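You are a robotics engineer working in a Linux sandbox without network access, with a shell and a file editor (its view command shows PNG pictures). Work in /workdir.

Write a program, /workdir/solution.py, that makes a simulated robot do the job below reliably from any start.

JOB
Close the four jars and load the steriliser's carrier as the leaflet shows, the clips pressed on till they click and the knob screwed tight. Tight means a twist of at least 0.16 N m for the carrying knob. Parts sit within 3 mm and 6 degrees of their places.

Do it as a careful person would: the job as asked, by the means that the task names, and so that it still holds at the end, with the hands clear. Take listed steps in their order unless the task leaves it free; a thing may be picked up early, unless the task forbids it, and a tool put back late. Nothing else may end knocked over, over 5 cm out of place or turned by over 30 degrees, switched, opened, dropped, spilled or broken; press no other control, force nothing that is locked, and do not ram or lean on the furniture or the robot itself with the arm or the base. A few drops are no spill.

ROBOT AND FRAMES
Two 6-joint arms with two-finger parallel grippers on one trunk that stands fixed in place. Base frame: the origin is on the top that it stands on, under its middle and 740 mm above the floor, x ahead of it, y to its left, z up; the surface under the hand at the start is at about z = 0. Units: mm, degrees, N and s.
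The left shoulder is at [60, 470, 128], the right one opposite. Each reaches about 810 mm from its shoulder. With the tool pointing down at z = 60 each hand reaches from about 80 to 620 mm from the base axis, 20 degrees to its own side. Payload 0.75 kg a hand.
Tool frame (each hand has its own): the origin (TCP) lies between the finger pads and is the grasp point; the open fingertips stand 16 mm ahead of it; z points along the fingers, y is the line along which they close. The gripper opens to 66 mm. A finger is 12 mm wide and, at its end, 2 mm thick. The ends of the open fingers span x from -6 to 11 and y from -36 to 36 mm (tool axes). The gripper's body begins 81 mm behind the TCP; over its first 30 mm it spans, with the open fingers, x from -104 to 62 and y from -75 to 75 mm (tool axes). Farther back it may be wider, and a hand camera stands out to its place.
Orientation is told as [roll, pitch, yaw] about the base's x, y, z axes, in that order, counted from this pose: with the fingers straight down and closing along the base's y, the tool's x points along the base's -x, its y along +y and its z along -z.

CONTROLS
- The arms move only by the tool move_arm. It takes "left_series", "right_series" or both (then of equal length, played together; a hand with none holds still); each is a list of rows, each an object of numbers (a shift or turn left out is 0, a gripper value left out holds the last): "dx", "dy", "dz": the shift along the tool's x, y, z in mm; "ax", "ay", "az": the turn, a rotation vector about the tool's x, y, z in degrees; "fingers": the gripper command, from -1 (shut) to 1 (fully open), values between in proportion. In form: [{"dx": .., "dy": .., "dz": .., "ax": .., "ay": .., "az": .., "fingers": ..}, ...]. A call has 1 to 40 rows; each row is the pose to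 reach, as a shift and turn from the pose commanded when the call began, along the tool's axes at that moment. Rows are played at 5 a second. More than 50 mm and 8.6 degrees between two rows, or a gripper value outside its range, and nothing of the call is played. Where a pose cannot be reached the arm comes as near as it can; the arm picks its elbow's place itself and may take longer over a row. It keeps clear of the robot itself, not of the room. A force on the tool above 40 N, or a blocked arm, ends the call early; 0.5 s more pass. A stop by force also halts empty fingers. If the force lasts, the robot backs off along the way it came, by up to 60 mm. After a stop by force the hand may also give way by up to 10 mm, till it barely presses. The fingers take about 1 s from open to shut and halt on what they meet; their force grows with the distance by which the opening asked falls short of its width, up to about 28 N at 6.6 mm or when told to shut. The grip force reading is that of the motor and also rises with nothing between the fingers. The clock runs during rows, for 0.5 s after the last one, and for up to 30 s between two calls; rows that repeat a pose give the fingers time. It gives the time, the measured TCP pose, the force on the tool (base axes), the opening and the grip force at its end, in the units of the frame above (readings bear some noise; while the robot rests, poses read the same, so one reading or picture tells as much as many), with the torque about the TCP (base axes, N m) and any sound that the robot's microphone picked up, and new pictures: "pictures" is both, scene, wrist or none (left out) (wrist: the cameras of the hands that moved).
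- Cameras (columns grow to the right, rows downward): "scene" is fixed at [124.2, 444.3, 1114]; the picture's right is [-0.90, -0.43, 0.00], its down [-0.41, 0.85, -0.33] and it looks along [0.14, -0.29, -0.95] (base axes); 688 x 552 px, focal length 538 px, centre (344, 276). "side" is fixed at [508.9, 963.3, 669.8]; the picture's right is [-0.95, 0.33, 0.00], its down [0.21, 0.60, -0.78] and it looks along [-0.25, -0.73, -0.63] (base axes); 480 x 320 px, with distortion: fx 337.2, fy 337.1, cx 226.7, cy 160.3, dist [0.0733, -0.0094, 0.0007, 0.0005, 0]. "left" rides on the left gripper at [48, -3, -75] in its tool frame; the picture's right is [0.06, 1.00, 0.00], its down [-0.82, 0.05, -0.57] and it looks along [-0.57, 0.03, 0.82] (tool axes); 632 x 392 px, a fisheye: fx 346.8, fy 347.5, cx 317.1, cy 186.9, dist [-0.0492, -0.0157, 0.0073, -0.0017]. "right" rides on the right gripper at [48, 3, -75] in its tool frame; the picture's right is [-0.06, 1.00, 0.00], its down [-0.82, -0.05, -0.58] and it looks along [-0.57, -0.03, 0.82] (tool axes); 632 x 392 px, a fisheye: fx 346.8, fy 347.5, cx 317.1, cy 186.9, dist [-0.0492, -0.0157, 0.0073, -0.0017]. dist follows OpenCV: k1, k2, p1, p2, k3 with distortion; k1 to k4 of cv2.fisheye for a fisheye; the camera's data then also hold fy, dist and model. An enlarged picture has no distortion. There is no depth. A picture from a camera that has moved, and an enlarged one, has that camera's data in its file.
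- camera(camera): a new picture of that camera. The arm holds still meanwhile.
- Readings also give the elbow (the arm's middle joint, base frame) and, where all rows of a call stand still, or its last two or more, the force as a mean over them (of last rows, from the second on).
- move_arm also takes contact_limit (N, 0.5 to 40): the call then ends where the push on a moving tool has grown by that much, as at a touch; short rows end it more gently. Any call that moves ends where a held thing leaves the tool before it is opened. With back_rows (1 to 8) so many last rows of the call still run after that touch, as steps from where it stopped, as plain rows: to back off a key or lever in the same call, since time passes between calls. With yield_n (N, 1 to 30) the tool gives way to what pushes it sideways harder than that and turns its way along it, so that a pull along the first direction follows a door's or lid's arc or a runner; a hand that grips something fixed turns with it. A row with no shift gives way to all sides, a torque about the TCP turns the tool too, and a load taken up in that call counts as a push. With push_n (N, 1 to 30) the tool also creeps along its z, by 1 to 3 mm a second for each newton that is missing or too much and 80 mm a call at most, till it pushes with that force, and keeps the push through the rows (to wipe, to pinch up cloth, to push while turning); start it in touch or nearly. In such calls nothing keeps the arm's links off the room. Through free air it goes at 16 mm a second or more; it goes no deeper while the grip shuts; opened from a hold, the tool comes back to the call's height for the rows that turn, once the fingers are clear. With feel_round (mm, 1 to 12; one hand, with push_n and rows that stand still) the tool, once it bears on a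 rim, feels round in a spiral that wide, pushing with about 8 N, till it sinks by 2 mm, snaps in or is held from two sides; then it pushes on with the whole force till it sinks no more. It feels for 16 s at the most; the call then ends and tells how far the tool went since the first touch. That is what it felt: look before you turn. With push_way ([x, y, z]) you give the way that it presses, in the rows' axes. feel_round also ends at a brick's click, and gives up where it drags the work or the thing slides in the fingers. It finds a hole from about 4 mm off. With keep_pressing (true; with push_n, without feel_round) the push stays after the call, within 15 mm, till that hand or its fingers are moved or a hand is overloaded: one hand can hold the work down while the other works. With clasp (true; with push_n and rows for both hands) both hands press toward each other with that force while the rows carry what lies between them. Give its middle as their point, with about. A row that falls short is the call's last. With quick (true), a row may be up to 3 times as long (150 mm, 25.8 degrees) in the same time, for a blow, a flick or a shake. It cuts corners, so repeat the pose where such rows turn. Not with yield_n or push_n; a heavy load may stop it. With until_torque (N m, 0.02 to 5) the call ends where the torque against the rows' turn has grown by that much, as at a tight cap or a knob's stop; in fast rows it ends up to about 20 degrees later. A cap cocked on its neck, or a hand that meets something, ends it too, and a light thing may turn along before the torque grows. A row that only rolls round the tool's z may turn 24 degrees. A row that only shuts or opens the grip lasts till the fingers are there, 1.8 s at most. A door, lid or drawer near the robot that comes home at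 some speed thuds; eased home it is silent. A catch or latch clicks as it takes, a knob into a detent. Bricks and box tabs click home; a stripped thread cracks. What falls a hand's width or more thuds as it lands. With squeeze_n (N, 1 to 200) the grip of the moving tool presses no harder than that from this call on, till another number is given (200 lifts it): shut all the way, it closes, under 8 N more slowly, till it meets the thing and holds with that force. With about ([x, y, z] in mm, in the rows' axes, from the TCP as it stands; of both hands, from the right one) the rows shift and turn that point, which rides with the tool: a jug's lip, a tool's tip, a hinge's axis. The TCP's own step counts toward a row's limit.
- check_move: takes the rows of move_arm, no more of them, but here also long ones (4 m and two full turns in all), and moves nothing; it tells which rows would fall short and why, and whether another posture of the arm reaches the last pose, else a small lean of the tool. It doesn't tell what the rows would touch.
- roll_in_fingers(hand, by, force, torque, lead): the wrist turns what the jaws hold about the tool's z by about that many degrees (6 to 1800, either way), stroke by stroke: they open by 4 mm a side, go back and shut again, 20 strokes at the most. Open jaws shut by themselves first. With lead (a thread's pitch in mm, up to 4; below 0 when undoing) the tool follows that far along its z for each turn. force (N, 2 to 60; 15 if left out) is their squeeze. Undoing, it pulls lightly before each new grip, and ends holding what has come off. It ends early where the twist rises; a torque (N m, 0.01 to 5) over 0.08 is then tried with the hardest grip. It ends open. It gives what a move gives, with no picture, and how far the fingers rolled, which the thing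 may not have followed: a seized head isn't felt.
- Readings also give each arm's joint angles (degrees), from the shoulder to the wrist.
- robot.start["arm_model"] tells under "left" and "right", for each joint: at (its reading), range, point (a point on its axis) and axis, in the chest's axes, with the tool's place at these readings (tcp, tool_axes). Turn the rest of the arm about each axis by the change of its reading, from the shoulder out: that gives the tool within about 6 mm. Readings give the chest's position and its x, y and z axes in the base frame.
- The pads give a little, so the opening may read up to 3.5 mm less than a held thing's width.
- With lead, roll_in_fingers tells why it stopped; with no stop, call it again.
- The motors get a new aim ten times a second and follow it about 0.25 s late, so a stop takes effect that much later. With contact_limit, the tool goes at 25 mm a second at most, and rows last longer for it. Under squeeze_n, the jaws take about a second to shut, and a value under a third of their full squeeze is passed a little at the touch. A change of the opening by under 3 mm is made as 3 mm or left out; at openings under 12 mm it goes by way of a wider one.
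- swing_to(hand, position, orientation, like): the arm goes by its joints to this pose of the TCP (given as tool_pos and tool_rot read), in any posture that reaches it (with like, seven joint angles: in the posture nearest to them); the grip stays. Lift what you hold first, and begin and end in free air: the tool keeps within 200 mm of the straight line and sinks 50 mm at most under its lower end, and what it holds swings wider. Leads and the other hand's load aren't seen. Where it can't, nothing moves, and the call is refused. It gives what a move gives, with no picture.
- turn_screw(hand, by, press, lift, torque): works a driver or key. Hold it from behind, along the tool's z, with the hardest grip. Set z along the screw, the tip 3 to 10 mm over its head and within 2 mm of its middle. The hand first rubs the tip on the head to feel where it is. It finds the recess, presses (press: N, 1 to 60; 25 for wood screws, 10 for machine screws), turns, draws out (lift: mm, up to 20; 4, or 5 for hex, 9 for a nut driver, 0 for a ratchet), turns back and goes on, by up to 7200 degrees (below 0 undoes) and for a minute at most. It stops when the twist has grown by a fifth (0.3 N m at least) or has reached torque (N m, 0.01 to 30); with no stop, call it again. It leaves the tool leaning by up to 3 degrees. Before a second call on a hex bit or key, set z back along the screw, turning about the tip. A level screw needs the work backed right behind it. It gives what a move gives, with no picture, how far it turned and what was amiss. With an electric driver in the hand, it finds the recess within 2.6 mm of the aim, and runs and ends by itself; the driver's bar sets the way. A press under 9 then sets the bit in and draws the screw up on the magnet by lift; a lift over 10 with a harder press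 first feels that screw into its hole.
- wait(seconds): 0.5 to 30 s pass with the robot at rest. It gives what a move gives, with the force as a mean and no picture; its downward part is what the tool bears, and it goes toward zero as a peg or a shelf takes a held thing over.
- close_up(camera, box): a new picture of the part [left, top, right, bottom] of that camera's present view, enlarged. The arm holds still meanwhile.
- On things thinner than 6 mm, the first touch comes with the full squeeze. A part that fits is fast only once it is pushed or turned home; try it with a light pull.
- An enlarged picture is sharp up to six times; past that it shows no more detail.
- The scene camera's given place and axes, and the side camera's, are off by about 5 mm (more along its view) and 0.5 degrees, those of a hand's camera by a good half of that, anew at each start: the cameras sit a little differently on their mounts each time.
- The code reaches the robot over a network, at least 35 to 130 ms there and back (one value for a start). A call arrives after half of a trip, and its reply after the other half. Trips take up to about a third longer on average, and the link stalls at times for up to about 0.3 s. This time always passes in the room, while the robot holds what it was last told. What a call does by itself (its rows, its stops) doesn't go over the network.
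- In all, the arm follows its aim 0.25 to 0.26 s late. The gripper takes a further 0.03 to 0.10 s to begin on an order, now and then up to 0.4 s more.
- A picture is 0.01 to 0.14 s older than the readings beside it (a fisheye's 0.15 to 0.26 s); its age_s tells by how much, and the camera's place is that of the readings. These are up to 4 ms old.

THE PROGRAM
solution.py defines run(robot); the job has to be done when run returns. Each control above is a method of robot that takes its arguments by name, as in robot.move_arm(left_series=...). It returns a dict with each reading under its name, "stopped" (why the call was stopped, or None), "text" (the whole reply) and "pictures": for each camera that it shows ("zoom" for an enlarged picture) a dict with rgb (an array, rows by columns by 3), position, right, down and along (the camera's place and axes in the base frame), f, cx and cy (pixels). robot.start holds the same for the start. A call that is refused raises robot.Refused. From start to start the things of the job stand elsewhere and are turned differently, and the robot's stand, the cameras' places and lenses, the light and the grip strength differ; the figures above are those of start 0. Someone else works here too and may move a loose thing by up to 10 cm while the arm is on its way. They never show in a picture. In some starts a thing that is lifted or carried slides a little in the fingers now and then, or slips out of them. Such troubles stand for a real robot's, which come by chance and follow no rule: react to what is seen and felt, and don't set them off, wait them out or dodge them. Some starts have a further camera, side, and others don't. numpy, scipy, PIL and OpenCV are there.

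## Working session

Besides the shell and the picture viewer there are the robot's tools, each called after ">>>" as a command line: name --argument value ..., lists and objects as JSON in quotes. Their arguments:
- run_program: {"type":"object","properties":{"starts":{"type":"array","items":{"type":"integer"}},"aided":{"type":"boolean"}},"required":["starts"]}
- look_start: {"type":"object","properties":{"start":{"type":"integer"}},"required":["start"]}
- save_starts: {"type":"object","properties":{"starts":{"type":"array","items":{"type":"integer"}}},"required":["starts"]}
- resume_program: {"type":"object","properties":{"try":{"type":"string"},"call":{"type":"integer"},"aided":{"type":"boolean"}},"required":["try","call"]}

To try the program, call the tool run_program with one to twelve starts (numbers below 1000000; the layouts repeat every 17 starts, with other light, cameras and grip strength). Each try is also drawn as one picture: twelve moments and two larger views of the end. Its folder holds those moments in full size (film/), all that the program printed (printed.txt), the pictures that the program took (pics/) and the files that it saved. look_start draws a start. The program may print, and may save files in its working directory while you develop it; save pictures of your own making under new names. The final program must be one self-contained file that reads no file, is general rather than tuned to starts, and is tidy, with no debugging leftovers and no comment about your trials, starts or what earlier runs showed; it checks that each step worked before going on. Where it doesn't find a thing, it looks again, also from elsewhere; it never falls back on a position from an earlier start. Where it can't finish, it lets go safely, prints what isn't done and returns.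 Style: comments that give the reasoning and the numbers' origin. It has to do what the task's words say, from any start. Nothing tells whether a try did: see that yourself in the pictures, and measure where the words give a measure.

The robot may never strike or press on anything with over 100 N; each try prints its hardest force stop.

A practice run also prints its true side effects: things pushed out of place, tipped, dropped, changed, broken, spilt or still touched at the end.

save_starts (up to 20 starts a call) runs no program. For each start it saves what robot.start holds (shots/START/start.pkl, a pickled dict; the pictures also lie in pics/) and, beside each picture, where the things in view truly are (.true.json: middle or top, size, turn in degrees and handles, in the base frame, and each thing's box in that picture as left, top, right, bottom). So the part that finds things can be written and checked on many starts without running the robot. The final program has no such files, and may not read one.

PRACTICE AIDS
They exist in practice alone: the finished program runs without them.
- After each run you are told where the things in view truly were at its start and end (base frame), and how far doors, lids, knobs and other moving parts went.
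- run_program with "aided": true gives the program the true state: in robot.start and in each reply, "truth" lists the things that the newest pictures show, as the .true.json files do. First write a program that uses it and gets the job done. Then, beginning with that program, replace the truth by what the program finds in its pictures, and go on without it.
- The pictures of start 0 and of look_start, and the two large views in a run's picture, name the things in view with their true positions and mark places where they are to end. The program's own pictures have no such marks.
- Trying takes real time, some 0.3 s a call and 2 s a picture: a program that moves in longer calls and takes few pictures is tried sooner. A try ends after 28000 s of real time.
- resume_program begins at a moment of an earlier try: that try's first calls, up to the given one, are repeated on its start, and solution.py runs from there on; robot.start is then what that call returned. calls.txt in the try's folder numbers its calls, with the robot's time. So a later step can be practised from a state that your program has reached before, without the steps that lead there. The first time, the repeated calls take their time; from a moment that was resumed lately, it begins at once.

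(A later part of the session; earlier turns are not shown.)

```bash
cd /workdir && cat src/h_bench.py
```

```text
# ---------------------------------------------------------------------------------------------
# What stands where, and where the arms truly are
# ---------------------------------------------------------------------------------------------

OPEN_HAND = hand_balls(FULL_OPENING)
FOLDED = [-35, 112, 0, 103, 0]      # shoulder to wrist, with the fingertips 260 mm above the table
FAR_WALL = block(1000, 0, 2000, 0, (150, 2000))
ANYWHERE = block(400, 0, 195, 0, (300, 700))    # the table, as high as the thermometer


def levelled(pose):
    """The pose set upright on the table."""
    return shift(*pose[:2, 3]) @ turn("z", bearing(pose[:3, 0]))


def viewpoints(arm, point, distances, slants, blocks):
    """The postures from which the hand camera sees the point, just beyond the fingertips."""
    around, slant, roll, distance = grid(np.arange(0, 360, 30), slants, np.arange(0, 360, 45), distances).T
    cameras = (shift(*point) @ turn("z", around) @ turn("y", slant) @ turn("z", roll)
               @ shift(0, 0, distance) @ turn("x", 169))
    postures = arm.solve(cameras @ inverse(arm.mount))
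    postures = postures[arm.allows(postures) & (np.abs(postures[:, 3]) < 70) & (postures[:, 4] > 25)]
    return postures[arm_clearance(arm, postures, OPEN_HAND, blocks) > 30]


class Calibration:
    """Finds an arm's errors from hand pictures of its own fingers and of the empty carrier."""

    VIEWS = 9
    MODEL_ERROR = [0.25, 0.25, 0.25, 0.05, 0.05, 0.05]  # what the chain leaves unexplained

    def __init__(self, arm, carrier):
        self.arm, self.carrier = arm, carrier
        arm.errors = arm.USUAL.copy()
        self.doubt = np.diag(arm.SPREAD)    # its columns are the ways in which the errors may be off
        self.fingers = None

    @staticmethod
    def sighting(view, fit, floor):
        """A fit as the camera sees it, and the matrix that turns a miss into standard deviations."""
        axes = np.kron(np.eye(2), view.pose[:3, :3])
        covariance = np.linalg.inv(axes.T @ fit.weight @ axes + 1e-4 * np.eye(6)) + np.diag(np.square(floor))
        return inverse(view.pose) @ fit.pose, np.linalg.cholesky(np.linalg.inv(covariance)).T

    def best_postures(self, blocks):
        """Pick, one by one, the views that tell the most about the errors."""
        arm = self.arm
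        postures = viewpoints(arm, self.carrier[:3, 3] + [0, 0, 30], [260, 330], [10, 25, 40], blocks)
        seen = [inverse(arm.camera(postures, arm.errors + 0.01 * way)) @ self.carrier for way in (0, *self.doubt)]
        slopes = np.stack([gap(pose, seen[0]) / 0.01 / self.MODEL_ERROR for pose in seen[1:]], -1)
        gains, known, chosen = np.swapaxes(slopes, 1, 2) @ slopes, np.eye(24), []
        for _ in range(self.VIEWS):
            chosen.append(np.argmax(np.linalg.slogdet(known + gains)[1]))
            known = known + gains[chosen[-1]]
            gains[chosen[-1]] = 0
        return sorted(postures[chosen], key=lambda joints: joints[5])

    def see_fingers(self, views):
        arm = self.arm
        views = [view.at(arm.mount) for view in views]
        for view in views:
            view.hidden = np.zeros_like(view.hidden)
        doubt = about(arm.mount[:3, 3], np.eye(4), arm.SPREAD[arm.MOUNT])
        fit = Fit(finger_shape(FULL_OPENING), views, np.eye(4), doubt, widths=(25, 18, 12, 8, 6, 4, 3, 2, 1.5, 1.5))
        if fit.score < 0.6:
            raise Trouble(f"the {arm.side} camera does not make out its fingers")
        self.fingers = self.sighting(views[0], fit, [0.1] * 6)

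    def see_carrier(self, joints, view):
        """The carrier as this view shows it, searched for wherever the errors may yet put it."""
        view = view.at(self.arm.camera(joints))
        errors = self.arm.errors + np.random.default_rng(0).normal(size=(80, 24)) @ self.doubt.T
        guesses = view.pose @ inverse(self.arm.camera(joints, errors)) @ self.carrier
        loose, across = [20, 20, 20, 3, 3, 3], view.pose[:3, :3]
        fit = locate(CARRIER_SHAPE, view, guesses, loose, 12, 3, across)
        closer = [nudge(fit.pose, [*(depth * across[:, 2]), 0, 0, 0]) for depth in (0, -3, 3, -6, 6)]
        fit = locate(CARRIER_SHAPE, view, closer, loose, 4, 1, across, keep=2)
        log('cal',self.arm.side,round(fit.score,2),round(fit.seen,2))  # DEV
        return [(joints, *self.sighting(view, fit, self.MODEL_ERROR))] if fit.score > 0.74 else []

    def solve(self, sightings):
        """Fit the errors to the sightings, and tell how many of these agree with the result."""
        arm = self.arm
        joints, seen, scales = map(np.array, zip(*sightings))

        def misses(amounts):
            errors = arm.USUAL + arm.SPREAD * amounts
            carrier = scales @ gap(inverse(arm.camera(joints, errors)) @ self.carrier, seen)[..., None]
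            fingers = self.fingers[1] @ gap(inverse(nudge(arm.mount, errors[arm.MOUNT])), self.fingers[0])
            return np.concatenate([carrier.ravel(), fingers, amounts])

        result = optimize.least_squares(misses, (arm.errors - arm.USUAL) / arm.SPREAD, loss="soft_l1", f_scale=2)
        arm.errors = arm.USUAL + arm.SPREAD * result.x
        self.doubt = arm.SPREAD[:, None] * np.linalg.cholesky(np.linalg.inv(result.jac.T @ result.jac))
        log('cal miss',length(result.fun[:-30].reshape(-1, 6)))  # DEV
        return np.sum(length(result.fun[:-30].reshape(-1, 6)) < 8)

    def run(self, blocks):
        arm, shots, sightings = self.arm, [], []
        outline = apply(self.carrier, np.vstack([grid([-88, 88], [-88, 88], [0]), [0, 0, STUD_TOP]]))
        for posture in self.best_postures(blocks):
            arm.go(route(arm, posture, OPEN_HAND, blocks))
            shots.append((arm.joints, arm.picture(outline, 35)))
        self.see_fingers([arm.lens] + [view for _, view in shots[::2]])
        for shot in shots:
            sightings += self.see_carrier(*shot)
            if sightings:
                self.solve(sightings)
        # The first views were searched with little to go by, so all are looked at once more.
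        sightings = [sighting for shot in shots for sighting in self.see_carrier(*shot)]
        if len(sightings) < 7 or self.solve(sightings) < 7:
            raise Trouble(f"the {arm.side} camera's views of the carrier do not agree")


class Bench:
    """The arms, the scene camera and all that is known about the things on the table."""

    def __init__(self, robot):
        self.robot = robot
        self.arms = [Arm(robot, "left"), Arm(robot, "right")]
        self.scene = View(robot.start["pictures"]["scene"])
        self.things = []
        self.parked = set()
        self.glimpsed = set()   # things that only one picture has shown so far
        self.lost = []          # things that were not where they were thought to be
        self.unsafe = []        # blocks that cover where a missing thing may stand
        self.table = None       # what off_table() tells

    def all(self, *kinds):
        return [thing for thing in self.things if thing.kind in kinds]

    @property
    def carrier(self):
        return self.all(CARRIER)[0]

    def blocks(self, *leave_out):
        return [*ROBOT_BLOCKS, FAR_WALL, *self.unsafe,
                *(part for thing in self.things if thing not in leave_out for part in thing.blocks())]

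    def pillars(self, thing):
        """What may stand between a camera and the thing that it looks at."""
        return [(*other.pose[:2, 3], 27, other.points[:, 2].max()) for other in self.all(*JARS, LID)
                if lean(other.pose) < 10 and length((other.pose - thing.pose)[:2, 3]) > 20]

    def from_edge(self, poses):
        """How far these poses are inside the table's edge."""
        cells = (np.searchsorted(axis[:-1], poses[..., i, 3]) for i, axis in enumerate((PLAN_X, PLAN_Y)))
        return -self.table[tuple(cells)]

    def bulk(self, arm):
        """The balls that ride with this hand, and the blocks that they have to keep clear of."""
        return hand_balls(arm.opening), self.blocks()

    def go_by_joints(self, arm, posture, pace=40):
        arm.go(route(arm, posture, *self.bulk(arm)), pace)

    def go_to(self, arm, tool):
        self.go_by_joints(arm, arm.solve(tool))

    # ----- clearing the view

    def park(self, arm, waist=90):
        """Fold the arm over its foot and swing it aside, out of the other's way and the camera's."""
        waist = np.copysign(waist, SHOULDERS[arm.side][1, 3])
        if arm not in self.parked:
            self.go_by_joints(arm, np.array([arm.joints[0], *FOLDED]))
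        if abs(arm.joints[0] - waist) > 5:
            arm.go([[arm.joints[0], *FOLDED], [waist, *FOLDED]])
        self.parked.add(arm)

    def stow(self, arm):
        """Swing the arm behind the table, where it hides the least from the scene camera."""
        self.park(arm, 155)
        arm.go([[arm.joints[0], -15, 100, 0, 95, 0]])

    def clear_view(self):
        for arm in sorted(self.arms, key=lambda arm: arm in self.parked):
            self.stow(arm)

    def use(self, arm):
        """Only one arm works at a time, so that the two never meet."""
        for other in set(self.arms) - self.parked - {arm}:
            self.park(other)
        if arm in self.parked:
            arm.go([[arm.joints[0], *FOLDED], [0, *FOLDED]])
            self.parked.remove(arm)

    # ----- the scene camera

    def without_robot(self, view):
        view.hide(grid([-45, 45], [-45, 45], [0, 60]), 2)
        for arm in self.arms:
            upper, fore, tool = arm.links(arm.joints)
            for link, corners in ((SHOULDERS[arm.side], grid([-75, 75], [-75, 75], [-128, -40])),
                                  (SHOULDERS[arm.side] @ turn("z", 45), grid([-80, 80], [-80, 80], [-128])),
                                  (upper, grid([-25, 25], [-40, 40], [0, 300])),
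                                  (upper, grid([-20, 90], [-50, 50], [265, 335])),
                                  (fore, grid([0, 300], [-25, 25], [-25, 25])),
                                  (tool, grid([-100, 55], [-25, 25], [-135, -80])),
                                  (tool, grid([-30, 30], [-70, 70], [-200, -60])),
                                  (tool, grid([-15, 15], [-1, 1], [-60, 16]) * [1, arm.opening / 2 + 10, 1])):
                view.hide(apply(link, corners), 2)
        return view

    def close_up(self, points):
        box = self.scene.box_round(points, 8, self.scene.size[0] / self.scene.size[1])
        shot = self.robot.close_up(camera="scene", box=box)["pictures"]["zoom"]
        return self.without_robot(View(shot).at(self.scene.pose))

    def overview(self):
        """The scene picture three times enlarged, pieced together from nine close-ups."""
        whole = self.robot.camera(camera="scene")["pictures"]["scene"]
        (width, height), centre = self.scene.size, 3 * self.scene.centre
        canvas = np.zeros((3 * height, 3 * width, 3), np.uint8)
        for left, top in itertools.product(*(np.linspace(0, size * 2 // 3, 3, dtype=int) for size in (width, height))):
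            box = [int(v) for v in (left, top, min(width, left + width // 3 + 1), top + height // 3)]
            tile = View(self.robot.close_up(camera="scene", box=box)["pictures"]["zoom"])
            # Each close-up has its own exposure, which would leave edges at the seams.
            gain = whole["rgb"][box[1]:box[3], box[0]:box[2]].mean() / tile.rgb.mean()
            zoom = 3 * self.scene.focal[0] / tile.focal[0]
            cv2.warpAffine((tile.rgb * gain).clip(0, 255).astype(np.uint8),
                           np.column_stack([zoom * np.eye(2), centre - zoom * tile.centre]),
                           canvas.shape[1::-1], canvas, cv2.INTER_LINEAR, cv2.BORDER_TRANSPARENT)
        view = View(dict(whole, rgb=canvas))
        view.focal, view.centre = 3 * self.scene.focal, centre
        SAVE.setdefault('overviews',[]).append(pack(self.without_robot(view.at(self.scene.pose))))  # DEV
        return self.without_robot(view.at(self.scene.pose))

    def measure_carrier(self, rough):
        """The empty carrier's exact pose. Since it stands level, it also shows the scene camera's error."""
        view = self.close_up(rough.points)
        fit = locate(CARRIER_SHAPE, view, [nudge(rough.pose, [0, 0, z, 0, 0, yaw])
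                                           for z in (0, -8, 8) for yaw in (0, -2, 2)], [8, 8, 10, 0.7, 0.7, 5], 4, 0.8)
        # Only the tube tells one quarter turn from another.
        fit = max((Fit(CARRIER_SHAPE, [view], fit.pose @ turn("z", quarter), [2, 2, 5, 0.5, 0.5, 2])
                   for quarter in (0, 90, 180, 270)), key=lambda fit: fit.score)
        log('scene carrier',to_six(fit.pose),fit.score)  # DEV
        if fit.score < 0.7:
            raise Trouble("the carrier is not clearly seen")
        self.scene.pose = levelled(fit.pose) @ inverse(fit.pose) @ self.scene.pose
        return Thing(CARRIER, levelled(fit.pose))

    def follow_carrier(self, contents=()):
        """Find the carrier anew, and tell whether it has been pushed; its contents have gone along."""
        self.clear_view()
        pose = self.carrier.pose
        for spread, step, yaws in ((120, 4, np.arange(-40, 41, 4)), (4, 0.8, [0, -2, 2])):
            view = self.close_up(apply(pose, CARRIER.points * (1 + spread / 107)))
            fit = locate(CARRIER_SHAPE, view, pose @ turn("z", yaws), [8, 8, 1, 0.2, 0.2, 5], spread, step)
            pose = levelled(fit.pose)
        log('carrier now',gap(pose,self.carrier.pose),fit.score)  # DEV
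        if fit.score < 0.4:
            raise Trouble("the carrier is not seen")
        move = pose @ inverse(self.carrier.pose)
        for thing in (self.carrier, *contents):
            thing.pose = move @ thing.pose
        return length(gap(pose, inverse(move) @ pose)) > 4

    # ----- finding everything

    def missing(self):
        return [kind for kind in KINDS if len(self.all(kind)) < kind.count]

    def add_from(self, view, least=0.0):
        """Take up the missing things that the view shows by at least this margin, and tell where else they may be."""
        hints = []
        for kind in self.missing():
            found = search(kind, view, self.things)[:kind.count - len(self.all(kind))]
            log('  found',kind.name,['%s %.2f/%.2f'%(t.middle.round(),t.cue,t.score) for t,_ in found])  # DEV
            sure = [thing for thing, margin in found if margin >= least]
            self.things += sure
            self.glimpsed.update(sure)
            hints += [thing.middle for thing, margin in found if margin < least]
        # Until the tall things have been found, they may stand anywhere.
        self.unsafe = [] if self.all(THERMOMETER) and self.all(LEAFLET) else [ANYWHERE]
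        return hints

    def postures_over(self, spot, distances, slants):
        """The nearer arm that can look at the spot, and its postures for that, the steepest first."""
        for arm in sorted(self.arms, key=lambda arm: length(SHOULDERS[arm.side][:3, 3] - spot)):
            postures = viewpoints(arm, spot, distances, slants, self.blocks())
            if len(postures):
                self.use(arm)
                steepness = unit(arm.camera(postures)[:, :3, 3] - spot)[:, 2] - np.abs(postures[:, 5]) / 2000
                return arm, postures[np.argsort(-steepness)]
        return None, []

    def picture_from(self, arm, posture, points=None):
        self.go_by_joints(arm, posture)
        if arm.opening < FULL_OPENING - 3:      # shut fingers hide the middle of the view
            arm.set_fingers(FULL_OPENING)
        return arm.picture(points)

    def views_of(self, spots):
        """A wide picture from a hand's camera of each spot that an arm gets over."""
        for spot in spots:
            arm, postures = self.postures_over(spot, [330, 400], [0, 15, 30])
            if arm:
                log('look_around',spot,[k.name for k in self.missing()])  # DEV
                yield self.picture_from(arm, postures[0])

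    @staticmethod
    def spots_left(view):
        """Spots all over the table; first those of which this view shows the least."""
        spots = grid([120, 330, 540], np.arange(-600, 601, 200), [0])
        blind = ndimage.uniform_filter(1.0 - plan_view(view, 0)[1], 100)
        return spots[np.argsort(-blind[np.searchsorted(PLAN_X, spots[:, 0]), np.searchsorted(PLAN_Y, spots[:, 1])])]

    def set_up(self):
        """Find the things and calibrate both arms."""
        self.unsafe = [ANYWHERE]
        self.clear_view()
        view = self.overview()
        rough = search(CARRIER, view, [])
        if not rough:
            raise Trouble("the carrier is not seen")
        self.things = [self.measure_carrier(rough[0][0])]
        view = view.at(self.scene.pose)
        view.layers = {}
        self.table = off_table(view)
        spots = [*self.add_from(view, 0.05), *self.spots_left(view)]
        log('missing',[k.name for k in self.missing()])  # DEV
        # Should someone push the carrier meanwhile, its post may come to stand anywhere within 10 cm.
        post = block(*self.carrier.pose[:2, 3], WASHER_TOP, 105)
        for arm in self.arms:
            self.use(arm)
            Calibration(arm, self.carrier.pose).run([*self.blocks(), post])
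        if self.follow_carrier():   # its shift would pass for an error of the arms
            raise Trouble("the carrier was pushed while the arms were calibrated on it")
        for view in self.views_of(itertools.takewhile(lambda _: self.missing(), spots)):
            SAVE.setdefault('looks',[]).append(pack(view))  # DEV
            self.add_from(view)
        self.unsafe = []
        snap(self);[log(t.kind.name,to_six(t.pose)) for t in self.things]  # DEV

    # ----- finding a thing again

    def two_views(self, thing):
        """Close pictures of a thing's place, from above and from about 30 degrees aside."""
        spot, reach = thing.middle * [1, 1, 0] + 15 * UP, np.ptp(thing.kind.points, axis=0).max() / 2 + 20
        arm, postures = self.postures_over(spot, np.array([170, 230, 300]) + 0.7 * reach, [12, 30, 45, 55])
        if not arm:
            return []
        eyes, square, pillars = arm.camera(postures)[:, :3, 3], grid([-1, 0, 1], [-1, 0, 1], [0]), self.pillars(thing)
        hidden = np.array([1 - unobstructed(spot + 15 * square, eye, pillars).mean() for eye in eyes])
        sights, first = unit(eyes - spot), np.argmin(hidden + np.linspace(0, 1, len(eyes)))
        apart = np.abs(sights @ sights[first] - np.cos(np.radians(32)))
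        aside = np.argmin(travel(postures - postures[first]) / 60 + 8 * apart + 6 * hidden)
        outline = np.vstack([spot + reach * square, thing.points])
        return [self.picture_from(arm, posture, outline) for posture in postures[[first, aside]]]

    def examine(self, thing):
        """Tell whether the thing lies here, and find how: after a fall it may lean or be overturned.

        One picture allows many poses, so a second one has to bear the pose out.
        """
        views, shape, best = self.two_views(thing), thing.kind.shape, (0, thing.pose)
        # It may lie on anything near it, even across the 36 mm between two jars.
        levels = {0, *(6 * round(part[-1] / 6) for other in self.things for part in other.blocks()
                       if part[-1] < 130 and beside(*thing.middle[:2], part) < 24)}
        shifts = grid(np.arange(-24, 25, 3), np.arange(-24, 25, 3), [0])
        for tips, tilt in (([], 2), ([14, 30], 12)):
            if not views or best[0] > thing.kind.enough[2] + 0.2:
                break
            for start in scan(shape, views[0], ways_to_lie(thing, levels, tips), shifts, 3, 10, ()):
                middle = Thing(thing.kind, start).middle
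                first = Fit(shape, views[:1], start, about(middle, start, [6, 6, 8, tilt, tilt, 10]),
                            widths=np.geomspace(3, 0.3, 8) * views[0].scale(start))
                second = locate(shape, views[1], [first.pose], about(middle, first.pose, [2, 2, 3, 2, 2, 2]), 4, 1,
                                views[1].pose[:3, :3], keep=1, centred=True)
                score = min(first.judged().score, second.judged().score) * (min(first.seen, second.seen) > 0.4)
                best = max(best, (score, second.pose), key=lambda pair: pair[0])
            log('EXAMINE',thing.kind.name,thing.middle,levels,tips,'score %.2f'%best[0],to_six(best[1]),lean(best[1]));[show(v,shape,best[1]) for v in views];truth(thing.kind.name,thing.middle)  # DEV
        thing.pose = best[1]
        return best[0] > thing.kind.enough[2]

    def sightings(self, kind, lost):
        """Where a missing thing may lie: close to where it was lost, or else anywhere on the table."""
        others = [thing for thing in self.things if thing.kind is not kind]
        outside = [thing for thing in others if length((thing.pose - self.carrier.pose)[:2, 3]) > 107]

        def in_view(view, hidden, doubt):
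            SAVE.setdefault('finds',[]).append((kind.name,pack(view),[(t.kind.name,t.pose) for t in self.things]))  # DEV
            found = search(kind, view, hidden, fallen=True)
            log('  found',kind.name,['%s %.2f/%.2f'%(t.middle.round(),t.cue,t.score) for t,_ in found])  # DEV
            return [thing for thing, margin in found
                    if margin > -doubt and not any(thing.near(known, 25) for known in self.all(kind))][:2]

        # It may also have fallen into the carrier, but the glints there pass for much, so that comes last.
        close = list(self.views_of([lost.middle * [1, 1, 0]] if lost else []))
        for view in close:
            yield from in_view(view, others, 0.3)
        if lost:
            yield Thing(kind, lost.pose)
        self.clear_view()
        overview = self.overview()
        spots = self.spots_left(overview)
        yield from in_view(overview, others, 0.2)
        for view in [*close, overview]:
            yield from in_view(view, outside, 0.3)
        for view in self.views_of(spots):
            yield from in_view(view, others, 0.2)
            yield from in_view(view, outside, 0.05)

    def find(self, kind, lost=None):
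        """Search till one more thing of this kind is found, or there is nowhere left to look."""
        # It may have been moved by 10 cm, and stand in the way there.
        self.unsafe = [block(*lost.middle[:2], np.ptp(kind.points[:, 2]) + 6, 130)] if lost else []
        # What has been lost at one place again and again is likely a shadow or a glint.
        ruled_out = [thing for thing in self.lost if thing.kind is kind
                     and sum(other.kind is kind and other.near(thing, 10) for other in self.lost) > 3]
        try:
            for thing in self.sightings(kind, lost):
                if not any(length((thing.middle - other.middle)[:2]) < 12 for other in ruled_out):
                    ruled_out.append(copy.copy(thing))
                    if self.examine(thing) and not any(thing.near(known, 8) for known in self.all(kind)):
                        self.things.append(thing)
                        return
        finally:
            self.unsafe = []
```

```bash
cd /workdir && cat src/j_hands.py
```

```text
# ---------------------------------------------------------------------------------------------
# Taking things and putting them down
# ---------------------------------------------------------------------------------------------

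def vantage(arm, tool, points, balls, blocks, pillars, mask, rolls):
    """The posture in free air, close to this tool pose, from which the camera best sees the points.

    mask is the camera's view with the fingers, and what they hold, marked as hidden.
    """
    aside, back, up, inward, roll = grid([0, 12, 25, 40, 60, 80, 130], [0, 30, 55], [0, 15, 35, 60, 90, 120],
                                         [0, 35], rolls).T
    home = unit((SHOULDERS[arm.side] - tool)[:2, 3])
    tools = shift(*np.outer(home, inward), up) @ tool @ turn("z", roll) @ shift(aside, 0, -back)
    postures = arm.solve(tools)
    gaps = arm_clearance(arm, postures, balls, blocks, 14)
    able = arm.allows(postures) & (gaps > 4)
    if not able.any():
        raise Trouble(f"the {arm.side} hand has no room to look")
    cameras, points = arm.camera(postures[able]), points[::len(points) // 60 + 1]
    seen = (mask.shows(mask.at(np.eye(4)).pixels(apply(inverse(cameras), points)), 12)
            & [unobstructed(points, camera[:3, 3], pillars) for camera in cameras]).mean(1)
    # A grazing view tells little about the distance.
    grazing = np.maximum(0.55 - unit(cameras[:, :3, 3] - points.mean(0))[:, 2], 0)
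    costs = length(tools[:, :3, 3] - tool[:3, 3]) / 450 + np.abs(roll) / 900 + (14 - gaps) / 25
    return postures[able][np.argmax(seen - grazing - costs[able])]


class Load:
    """A thing in a hand. held is its pose in the tool frame, width the opening that it left."""

    PIVOT = TIP - [0, 0, 6]     # the middle of what the pads touch
    PADS = np.eye(3)[:, [0, 2, 1]]  # their plane, and its normal
    # How far the held pose may be off (mm and degrees along the tool's axes). The closing fingers
    # centre a thing and square it to their pads; later it moves little, unless it slides.
    NEW, KNOWN, SLID = [0.6, 2, 0.6, 0.7, 0.9, 3], [0.4, 0.3, 0.4, 0.4, 1, 0.5], [4, 2, 4, 3, 6, 4]

    def __init__(self, arm, thing, grip, held):
        self.arm, self.thing, self.grip, self.held, self.width = arm, thing, grip, held, arm.opening
        self.handling = HANDLING[thing.kind]
        self.taken_at, self.taken_from = arm.tool(), thing.pose

    @property
    def pose(self):
        return self.arm.tool() @ self.held

    @property
    def raised(self):
        """The tool's pose with the thing lifted clear of where it was taken."""
        return shift(0, 0, self.handling.lift) @ self.taken_at

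    def balls(self):
        points = apply(self.held, self.thing.kind.points[::4])
        return np.vstack([hand_balls(self.width), np.column_stack([points, np.full(len(points), 2)])])

    def masked(self, view):
        """The view without the held thing; a seal hides only what lies behind its ring."""
        if self.thing.kind is SEAL:
            for part in turn("z", np.arange(0, 360, 20)):
                view.hide(apply(self.pose @ part, grid([21.5, 29.5], [-5, 5], [0, 4])), 2)
            view.hide(apply(self.pose, grid([26, 40], [-6, 6], [0, 4])), 2)
        else:
            view.hide(apply(self.pose, self.thing.kind.points), 4)
        return view

    def fit_within(self, shape, view, doubt, reach, spins=()):
        swings = [turn(axis, times * size) for axis, size in zip("yz", doubt[4:]) for times in (0, -1, 1, -2, 2)]
        guesses = [*(shift(*self.PIVOT) @ np.array(swings) @ shift(*-self.PIVOT) @ self.held),
                   *(self.held @ turn("z", spin) for spin in spins)]
        modes = np.column_stack([about(self.PIVOT, self.held, doubt),
                                 gap(self.held @ turn("z", max(spins, default=0) / 2), self.held)])
        return locate(shape, view, guesses, modes, reach, 1, self.PADS, centred=True)

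    def fit(self, shape, view, usual):
        """The held pose that best fits a view given in the tool frame.

        Much is hidden by the fingers, and a free fit would wander along the line of sight.
        So it is held to the usual doubt, unless a slide clearly fits better.
        """
        # A seal that slides between the pads spins about its own middle.
        spins = (-5, 5, -10, 10, -15, 15) if self.thing.kind is SEAL else ()
        held = self.fit_within(shape, view, usual, usual[1] + 1)
        slid = self.fit_within(shape, view, self.SLID, 10, spins)
        # Where little of it shows, some slide always fits a bit better.
        telling = min(held.seen, slid.seen) > 0.4 or held.score < self.handling.sure
        log('  scores %.2f %.2f'%(held.score,slid.score),'WIDE %s'%'!' if telling and slid.score > held.score + 0.06 else '')  # DEV
        return slid if telling and slid.score > held.score + 0.06 else held

    def fit_thermometer(self, view):
        """Seen end on, its ticks and digits pass for edges. So its cap is found first, then its swing about that."""
        top = self.held @ shift(0, 0, CAP_LEVEL)
        cap = locate(CAP_SHAPE, view, [top], [6, 2, 6, 3, 8, 3], 14, 1, self.PADS, keep=4, centred=True).pose
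        beside_cap = view.at(view.pose)
        beside_cap.hide(apply(cap, CAP_SHAPE.edges[:, POINT]), 4)

        def refine(picture, guess, play):
            modes = about(cap[:3, 3], guess, [play, play, play, 1, 1, 1])
            return Fit(THERMOMETER_SHAPE, [picture], guess, modes, widths=(6, 4, 3, 2, 1.5, 1, 1))

        def merit(fit):
            """Misses count against hits, so the scale is taken to be hidden only if it is found nowhere."""
            return (fit.score - 0.4 - 0.015 * abs(gap(fit.pose, self.held)[4])) * fit.count

        swung = nudge(top, grid(*(cap - top)[:3, 3], 0, np.arange(-15, 16), 0)) @ shift(0, 0, -CAP_LEVEL)
        return refine(view, max((refine(beside_cap, guess, 0.1) for guess in swung), key=merit).pose, 0.5)

    def check(self, usual=KNOWN):
        """See in a picture of the hand whether the thing has slid along the pads or swung on them."""
        arm, self.thing.pose = self.arm, self.pose
        view = arm.picture(self.thing.points, 40)
        shape = self.thing.shape_from(view.eye)
        view = view.at(inverse(arm.tool()) @ view.pose)
        fit = self.fit_thermometer(view) if self.thing.kind is THERMOMETER else self.fit(shape, view, usual).judged()
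        slide = to_six(shift(*-self.PIVOT) @ fit.pose @ self.grip.pose @ shift(*self.PIVOT))
        log('in hand',self.thing.kind.name,gap(fit.pose,self.held),'score %.2f seen %.2f'%(fit.score,fit.seen),'open',arm.opening,'slide',slide);show(view,shape,fit.pose)  # DEV
        if fit.score < self.handling.sure or abs(arm.opening - self.width) > 4:
            raise Trouble(f"the {self.thing.kind.name} is not held as it should be")
        self.held = fit.pose
        # Beyond this the fingers would be in the way at the seat; so it gets a new grip if it can.
        if self.handling.rests and (length(slide[[0, 2]]) > 8 or length(slide[3:5]) > 11):
            raise Trouble(f"the {self.thing.kind.name} hangs askew")


class Hands(Bench):
    """Moves one thing at a time, and measures it with the hand camera at every step."""

    def __init__(self, robot):
        super().__init__(robot)
        self.load = None

    def masked(self, view, thing):
        """The view without the load, and without the clips and the knob where they lie higher than the thing."""
        for other in self.all(CLIP, KNOB):
            if other.middle[2] > thing.middle[2] + 5 and not (self.load and self.load.thing is other):
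                view.hide(other.points, 4)
        return self.load.masked(view) if self.load else view

    def fit(self, arm, thing, spread, settled=False):
        """Fit the thing within spread mm of where it is thought to be, in a new picture.

        The height of a settled thing is known, which counts where only a part of it is in sight.
        """
        view = arm.picture(thing.points, 30 + 2 * spread)
        view = self.masked(view, thing)
        shape, pillars = thing.shape_from(view.eye), self.pillars(thing)
        turn_shows = lean(thing.pose) > 10 or thing.kind in (SEAL, CLIP, CARRIER)
        yaws = [0, -spread / 2, spread / 2] if turn_shows else [0]
        guesses = [nudge(thing.pose, [0, 0, z, 0, 0, yaw]) for z in ([0] if settled else [0, -2, 2]) for yaw in yaws]
        pivot = apply(thing.pose, [shape.edges[:, POINT].mean(0)])[0]
        doubt = [spread, spread, 0.8, 0.5, 0.5, 4] if settled else [3, 3, 2, 1.5, 1.5, 4]
        fit = locate(shape, view, guesses, about(pivot, thing.pose, doubt), spread, max(0.7, spread / 10),
                     pillars=pillars, centred=settled).judged()
        # A ring's edges fit at any turn, and those of its tab only when they are close already.
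        if thing.kind is SEAL and fit.score > SEAL.enough[2] and abs(spin := tab_turn(view, fit.pose)) > 2:
            turned = fit.pose @ turn("z", spin + np.array([0, -3, 3]))
            other = locate(shape, view, turned, about(pivot, turned[0], doubt), 1, 0.7, pillars=pillars)
            log('TAB',spin,fit.score,other.score)  # DEV
            fit = other if other.score > fit.score else fit
        log('measure',thing.kind.name,'moved',gap(fit.pose,thing.pose),'score %.2f seen %.2f'%(fit.score,fit.seen));show(view,shape,fit.pose,pillars)  # DEV
        return fit

    def measure(self, arm, thing, spread, settled=False):
        """The thing's pose. Where it isn't clearly found at once, it is looked for farther round."""
        fit = self.fit(arm, thing, spread, settled)
        if fit.seen < 0.1:      # hidden, which is no sign that it has gone
            return thing.pose
        if fit.score < thing.kind.enough[2] + 0.1:
            wider = self.fit(arm, thing, 2 * spread + 4, settled)
            fit = wider if wider.seen > 0.1 and wider.score > fit.score + 0.03 else fit
        # What has only been glimpsed may lie quite otherwise, and a poor fit would not show that.
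        if fit.score < thing.kind.enough[2] + 0.1 * (thing in self.glimpsed):
            raise Lost(thing)
        self.glimpsed.discard(thing)
        return fit.pose

    def bulk(self, arm):
        if self.load and self.load.arm is arm:
            return self.load.balls(), self.blocks(self.load.thing)
        return super().bulk(arm)

    def go_by_joints(self, arm, posture, pace=40):
        """Glass and rubber hang by the pads' friction alone, so a load is carried more slowly."""
        super().go_by_joints(arm, posture, 28 if self.load else pace)

    def stow(self, arm):
        """A load is not swung out over the floor; it waits over the place that it came from."""
        if self.load and self.load.arm is arm:
            self.go_to(arm, self.load.raised)
        else:
            super().stow(arm)

    def step_back(self, arm, opening):
        """Draw an empty hand back if it is close to something, or would be with this opening."""
        swept = np.vstack([hand_balls(width) for width in np.linspace(arm.opening, opening, 4)])
        if clearance(carried(arm.tool(), swept), [part for thing in self.things for part in thing.blocks()]) < 2:
            log('STEP BACK')  # DEV
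            arm.go(arm.line(arm.tool() @ BACK_OFF), pace=10)

    def set_opening(self, arm, opening):
        """Make an empty hand ready, without catching hold of anything on the way."""
        self.step_back(arm, opening)
        arm.set_fingers(opening)
        if arm.opening > opening + 3.5:
            self.open_up(arm, FULL_OPENING)
            raise Trouble(f"something is between the {arm.side} hand's fingers")

    def look_at(self, arm, thing, tool, spread, settled=False):
        """Measure a thing from close to this tool pose."""
        mask = arm.without_fingers(arm.lens, arm.opening)
        points = apply(thing.pose, thing.shape_from((tool @ arm.mount)[:3, 3] + 60 * UP).edges[:, POINT])
        if thing.kind is CARRIER:   # only the part that the load is to go into matters
            points = points[length((points - (tool @ self.load.held)[:3, 3])[:, :2]) < 40]
        balls, blocks = self.bulk(arm)
        if self.load:
            mask, rolls = self.load.masked(mask), [0]
        else:   # an empty hand may roll its camera round to a better side, but is not to straddle anything
            balls, rolls = np.vstack([balls, hand_balls(0)]), [0, 90, -90, 180]
        self.go_by_joints(arm, vantage(arm, tool, points, balls, blocks, self.pillars(thing), mask, rolls))
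        return self.measure(arm, thing, spread, settled)

    def take(self, arm, thing, grip, blocks):
        """Measure the thing, and close the fingers on it."""
        self.use(arm)
        self.set_opening(arm, grip.opening)
        thing.pose, skew = best_turn(arm, thing, grip, thing.pose, blocks, picking=True)
        thing.pose = self.look_at(arm, thing, grip.tool(thing.pose, skew), 14)
        tool = grip.tool(thing.pose, skew)
        joints = arm.solve(np.array([tool, tool @ BACK_OFF]))
        if (np.any((joints < JOINT_LOW - 4) | (joints > JOINT_HIGH + 4))
                or arm_clearance(arm, joints, behind_tips(hand_balls(grip.opening)), blocks).min() < -3):
            raise Trouble(f"the {thing.kind.name} lies otherwise than was planned for")
        self.go_to(arm, tool @ BACK_OFF)
        arm.settle(tool @ shift(0, 0, -22), TIP, -tool[:3, 2], 1.5)
        # Someone may have moved it since, so one last look before the fingers go down round it.
        fit = self.fit(arm, thing, 3, settled=True)
        if fit.seen > 0.3 and fit.score < 0.7 * thing.kind.enough[2]:
            raise Lost(thing)
        try:
            self.close_in(arm, tool)
        except Trouble:
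            self.open_up(arm, grip.opening)
            raise
        arm.set_fingers(0)
        log('gripped',arm.opening,arm.reply[arm.side+'_finger_force'],'skew',skew)  # DEV
        # The pads give by up to 3.5 mm, and a rubber wall by some more.
        if not max(1, grip.width - 6) < arm.opening < grip.width + 6:
            self.open_up(arm, grip.opening)
            raise Trouble(f"the {thing.kind.name} was missed")
        # The fingers have centred it and squared it to their pads; only the miss along the pads remains.
        miss = to_six(inverse(arm.tool()) @ tool) * [1, 0, 1, 0, 1, 0]
        self.load = Load(arm, thing, grip, to_pose(miss) @ inverse(grip.pose))

    def unease(self, tools):
        """Over 1 where the shoulder is too weak to lift the load, or it would be lifted beside the table's edge."""
        load = self.load
        strain = gravity_load(load.arm.solve(tools))[..., 1] - MOST_LOAD if load.thing.kind in JARS else -1
        return np.maximum(1 + 2 * strain, (130 - self.from_edge(tools)) / 55).clip(0)

    def raise_load(self, blocks):
        load = self.load
        if self.unease(load.arm.tool()) > 1:
            self.draw_in(blocks)
        self.lift(load.raised)
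        load.check(Load.NEW)    # only now does it hang by the grip, and show if it tips

    @staticmethod
    def close_in(arm, tool):
        """Bring the open fingers round a thing in one go if they can, since rocking may push it away."""
        for short in (8, 0):
            arm.advance(tool @ shift(0, 0, -short), catch_up=True)
            log('  in',short,arm.miss(tool @ shift(0, 0, -short), TIP))  # DEV
            arm.check_free(tool @ shift(0, 0, -short), TIP, 6)
        if length(arm.miss(tool, TIP)) > 1.6:
            arm.settle(tool, TIP, -tool[:3, 2], 1.3)

    def draw_in(self, blocks):
        """Slide the load over the table toward the shoulder, to where it can be lifted at ease."""
        load, arm = self.load, self.load.arm
        aside, way, yaw = grid(np.arange(-90, 91, 15), [30, 50, 70, 90, 110], [0, -10, 10, -20, 20]).T
        home = np.radians(bearing((SHOULDERS[arm.side] - load.pose)[:2, 3]) + aside)
        steps = np.column_stack([way * np.cos(home), way * np.sin(home), 0 * way, 0 * way, 0 * way, yaw])
        tools = nudge(shift(0, 0, 4) @ arm.tool(), np.linspace(0.1, 1, 10)[:, None, None] * steps)
        gaps = arm_clearance(arm, arm.solve(shift(0, 0, 10) @ tools), load.balls(), blocks).min(0)
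        costs = posture_cost(arm, tools).max(0) + way / 400 + np.exp(-gaps.clip(0) / 4) + self.unease(tools[-1]) / 2
        best = np.argmin(np.where(gaps > 1, costs, np.inf))
        log('DRAW',steps[best],costs[best],gaps[best],gravity_load(arm.joints)[1],gravity_load(arm.solve(tools[-1,best]))[1])  # DEV
        if gaps[best] > 1 and np.isfinite(costs[best]):
            try:
                arm.go(arm.solve(tools[:, best]), pace=10)
            finally:
                # Should it have to be put back, then here.
                sunk = shift(0, 0, load.taken_at[2, 3] - arm.tool()[2, 3])
                load.taken_at, load.taken_from = sunk @ arm.tool(), sunk @ load.pose
            log('  drawn',arm.miss(tools[-1,best],TIP),arm.reply[arm.side+'_wrist_force'])  # DEV

    def lift(self, tool):
        """At a stretch the joints' friction may swallow most of a lift, so what is missing is made up."""
        arm = self.load.arm
        for _ in range(4):
            arm.go(arm.line(tool), pace=10)
            log('  lift',arm.miss(tool,TIP))  # DEV
            if arm.miss(tool, TIP)[2] > -5:
                break

    def carry(self, place, blocks, hosts=()):
        """Bring the load to just above its place. Tells the tool's pose for it at the place.

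        Of the hosts that the load is to sit on, the first that shows is measured from nearly the
        same posture, so that what errors the arm has left cancel out.
        """
        load, arm = self.load, self.load.arm
        self.use(arm)
        lift = shift(0, 0, load.handling.lift)
        place, _ = best_turn(arm, load.thing, load.grip, place, blocks)
        for host in hosts:
            try:
                pose = self.look_at(arm, host, lift @ place @ inverse(load.held), 3, settled=True)
            except Lost:
                if host is hosts[-1]:
                    raise
                continue
            place = shift(*apply(pose @ inverse(host.pose), [place[:3, 3]])[0] - place[:3, 3]) @ place
            for other in hosts:
                other.pose[:2, 3] = pose[:2, 3]
            break
        self.go_to(arm, lift @ place @ inverse(load.held))
        load.check()
        return place @ inverse(load.held)

    def lower(self, tool, mouth, to=-1.5):
        """Lower the load through the mouth of its place; tells how far above the place it stopped."""
        arm, foot = self.load.arm, self.load.held[:3, 3]
        arm.settle(shift(0, 0, mouth + 3) @ tool, foot, UP, (0.6, 0.6, 2.0))
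        for height in np.linspace(mouth + 3, to, int((mouth + 3 - to) / 10) + 2)[1:]:
            stopped = arm.advance(shift(0, 0, height) @ tool)
            log('  down',round(height,1),arm.miss(tool, foot),arm.reply[arm.side+'_wrist_force'],arm.reply['stopped'],arm.reply.get('heard'))  # DEV
            if stopped:
                raise Trouble(f"the {arm.side} arm was stopped: {stopped}")
            # The arm gives by about 1 mm for each newton, so lagging by 7 mm means a light touch.
            if arm.miss(tool, foot)[2] > height + 7:
                break
        return arm.miss(tool, foot)[2]

    @staticmethod
    def open_up(arm, opening):
        arm.set_fingers(opening)
        arm.go(arm.line(arm.tool() @ BACK_OFF), pace=10)

    def let_go(self, pose=None):
        """Open the hand and draw it back. The load comes to lie in this pose, if that is known."""
        load, self.load = self.load, None
        load.thing.pose = load.pose if pose is None else pose
        self.open_up(load.arm, load.grip.opening)

    def put_down(self, place, blocks):
        """Set the load on the table or the rack, and let go only once it has come down."""
        for _ in range(3):
            tool = self.carry(place, blocks)
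            if self.lower(tool, 0) < 5:
                return self.let_go(tool @ self.load.held)
            self.lift(shift(0, 0, 10) @ self.load.arm.tool())
        raise Trouble(f"the {self.load.thing.kind.name} does not come down")

    def confirm_load(self):
        """After a trouble, find out whether the hand still holds its load."""
        load = self.load
        load.arm.set_fingers(0)
        if load.arm.opening < max(1, load.width - 4):
            self.load, load.thing.pose = None, load.pose
            raise Lost(load.thing)
        load.width = load.arm.opening

    def put_back(self):
        """Free the hand where it took its load: however that hangs, there is room for both."""
        load = self.load
        self.go_to(load.arm, load.raised)
        load.arm.follow(load.arm.line(load.taken_at), pace=5, learn=False, contact_limit=20)
        self.let_go(load.taken_from)

    def set_down(self):
        """As a last resort, lower the load straight down till something bears it."""
        arm = self.load.arm
        drop = apply(self.load.pose, self.load.thing.kind.points)[:, 2].min() + 3
        arm.follow(arm.line(shift(0, 0, -drop) @ arm.tool()), pace=5, learn=False, contact_limit=8)
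        self.let_go()

    def reach_over(self, arm, tools, opening, blocks, costs=0):
        """Choose the handiest of these tool poses, and bring the hand to just above it."""
        costs = stance_cost(arm, tools, [opening], 18, blocks) + costs
        if not np.isfinite(costs.min()):
            raise Trouble(f"the {arm.side} hand has no room")
        self.set_opening(arm, opening)
        self.go_to(arm, shift(0, 0, 18) @ tools[costs.argmin()])
        return tools[costs.argmin()]
```

```bash
cd /workdir && cat dev/rec.py; echo ------; cat dev/x1.py; echo ------; cat dev/x2.py; echo -----; ls runs | tail -30; grep -h TROUBLE runs/05[0-9]*/out.txt runs/060*/out.txt | sed 's/\[.*//' | sort | uniq -c | sort -rn | head -30
```

```text
# ---- development harness (not part of the solution)
import pickle as _pk, time as _tm, traceback as _tb
np.set_printoptions(suppress=True,precision=2,linewidth=220)
def _strip(r):
    if not isinstance(r,dict): return r
    r=dict(r)
    if r.get('pictures'): r['pictures']={k:{a:b for a,b in v.items() if a!='rgb'} for k,v in r['pictures'].items()}
    return r
class _Rec:
    def __init__(s,robot):
        s._r=robot;s.start=robot.start;s.Refused=robot.Refused;s.calls=[];s.truth=robot.start.get('truth')
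    def __getattr__(s,name):
        f=getattr(s._r,name)
        def g(**k):
            try: r=f(**k)
            except s.Refused as e:
                s.calls.append((name,k,('refused',str(e))));log('REFUSED',name,str(e)[:300]);raise
            s.calls.append((name,k,_strip(r)))
            if r.get('truth'): s.truth=r['truth']
            if r.get('t',0)>3600 or _tm.process_time()>1400: raise RuntimeError('dev cap')
            return r
        return g
_out=None;_rec=None;_t0=_tm.time();SAVE={}
def log(*a):
    global _out
    if _out is None: _out=open('out.txt','w')
    print(f'[{len(_rec.calls)+_base if _rec else 0}]',*a,file=_out,flush=True)
def show(view,shape,pose,pillars=(),tag=''):
    im=view.rgb.copy();e,c,fr=shape.outline(view,pose,pillars)
    for u,f in zip(view.pixels(apply(pose,e[:,:3])),fr):
        if np.all(np.abs(u)<5000): cv2.circle(im,(int(u[0]*8),int(u[1]*8)),10 if f else 6,(255,0,255) if f else (0,255,255),-1,cv2.LINE_AA,3)
    cv2.putText(im,f'{len(_rec.calls)+_base} {tag}',(5,30),0,1,(255,255,0),2)
    global _n;_n+=1
    cv2.imwrite(f'v{len(_rec.calls)+_base:04d}_{_n:03d}.jpg',im[...,::-1])
    with open('views.pkl','ab') as f: _pk.dump((len(_rec.calls)+_base,pack(view),pose,pillars),f)
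def pack(view): return dict(view.__dict__,layers={},rgb=cv2.imencode('.png',view.rgb)[1],hidden=np.packbits(view.hidden))
_n=0;_base=0
def snap(job):
    K={id(k):k.name for k in KINDS};T={id(t):i for i,t in enumerate(job.things)}
    class P(_pk.Pickler):
        def persistent_id(s,o):
            if isinstance(o,Kind): return ('kind',o.name)
            if isinstance(o,_Rec): return ('robot',)
            if isinstance(o,Handling): return ('handling',next(k.name for k in HANDLING if HANDLING[k] is o))
            if isinstance(o,type) and o.__name__ in globals() and globals()[o.__name__] is o: return ('class',o.__name__)
        def reducer_override(s,o):
            if type(o).__name__ in('Arm','View','Thing','Lead','Job','Hands','Seat','Grip','Load'): return (object.__new__,(type(o),),{k:v for k,v in o.__dict__.items() if k!='layers'})
            return NotImplemented
    with open(f's{len(_rec.calls)+_base:04d}.snap','wb') as f: P(f).dump(job)
def restore(run,call):
    global _base;_base=call
    class U(_pk.Unpickler):
        def persistent_load(s,p): return _rec if p[0]=='robot' else globals()[p[1]] if p[0]=='class' else (lambda k:HANDLING[k] if p[0]=='handling' else k)(next(k for k in KINDS if k.name==p[1]))
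    job=U(open(f'/workdir/runs/{run}/s{call:04d}.snap','rb')).load()
    for v in [job.scene]+[a.lens for a in job.arms]: v.layers={}
    return job
def truth(name,near):
    ts=[t for t in (_rec.truth or []) if name.split()[-1] in t['name']]
    if ts: t=min(ts,key=lambda t:length(np.array(t['centre'])-near));log('   truth',t['name'],t['centre'],t['yaw'],t['tilt'],t['foot_top_z'])
_run=run
def run(robot):
    global _rec
    _rec=_Rec(robot)
    try: _run(_rec)
    except Exception:
        log(_tb.format_exc());print(_tb.format_exc()[-400:])
    finally:
        log('real time',round(_tm.time()-_t0),'cpu',round(_tm.process_time()),'peak',__import__('resource').getrusage(0).ru_maxrss//1024)
        _pk.dump((_strip(robot.start),_rec.calls,SAVE),open('rec.pkl','wb'))
_fresh=_run
def _run(robot):
    if robot.start['t']<1: return _fresh(robot)
    if not RESUME:
        st=dict(robot.wait(seconds=0.5));st['pictures']={c:robot.camera(camera=c)['pictures'][c] for c in('scene','left','right')}
        robot.start=st
        return _fresh(robot)
    for run_,call in RESUME:
        b=restore(run_,call)
        if abs(max(a.reply['t'] for a in b.arms)-robot.start['t'])<12: break
    else: raise RuntimeError('no snap %s'%robot.start['t'])
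    for a in b.arms: a.__dict__.setdefault('stopped',None);a.__dict__.setdefault('barred',[])
    b.__dict__.setdefault('handy',set());b.__dict__.setdefault('glimpsed',set());b.__dict__.setdefault('false_alarms',0)
    b.move=None
    if getattr(b,'table',None) is None:
        d=_pk.load(open(f'/workdir/runs/{run_}/rec.pkl','rb'))[2]['overviews'][0]
        v=object.__new__(View);v.__dict__.update(d);v.rgb=cv2.imdecode(d['rgb'],1);v.layers={}
        v.hidden=np.unpackbits(d['hidden'])[:v.rgb.shape[0]*v.rgb.shape[1]].reshape(v.rgb.shape[:2])>0
        b.table=off_table(v.at(b.scene.pose))
    if 'resumed' in globals(): return resumed(b)
    try_to(b.work);b.withdraw();print(b.undone())
------
def resumed(b):
    b.attempt(b.advance,10)
------
_mc=Bench.measure_carrier;_cnt=[0]
def _fake(self,rough):
    t=_mc(self,rough);_cnt[0]+=1
    if _cnt[0]==1:
        d=[(-47,27),(10,-9),(-20,-22)][int(abs(self.robot.start['left_tool_pos'][1])*10)%3];log('FAKE',d)
        t.pose=shift(*d)@t.pose
    return t
Bench.measure_carrier=_fake
Job.work=lambda self:self.attempt(self.advance,10)
-----
055_start343
055_start344
055_start345
055_start346
055_start347
055_start348
055_start349
055_start350
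055_start351
055_start352
055_start353
056_start344
057_start344
058_start339
059_start341
060_start354
060_start355
060_start356
060_start357
060_start358
060_start359
060_start360
060_start361
060_start362
060_start363
060_start364
060_start365
061_start355
061_start358
061_start360
    125 
```

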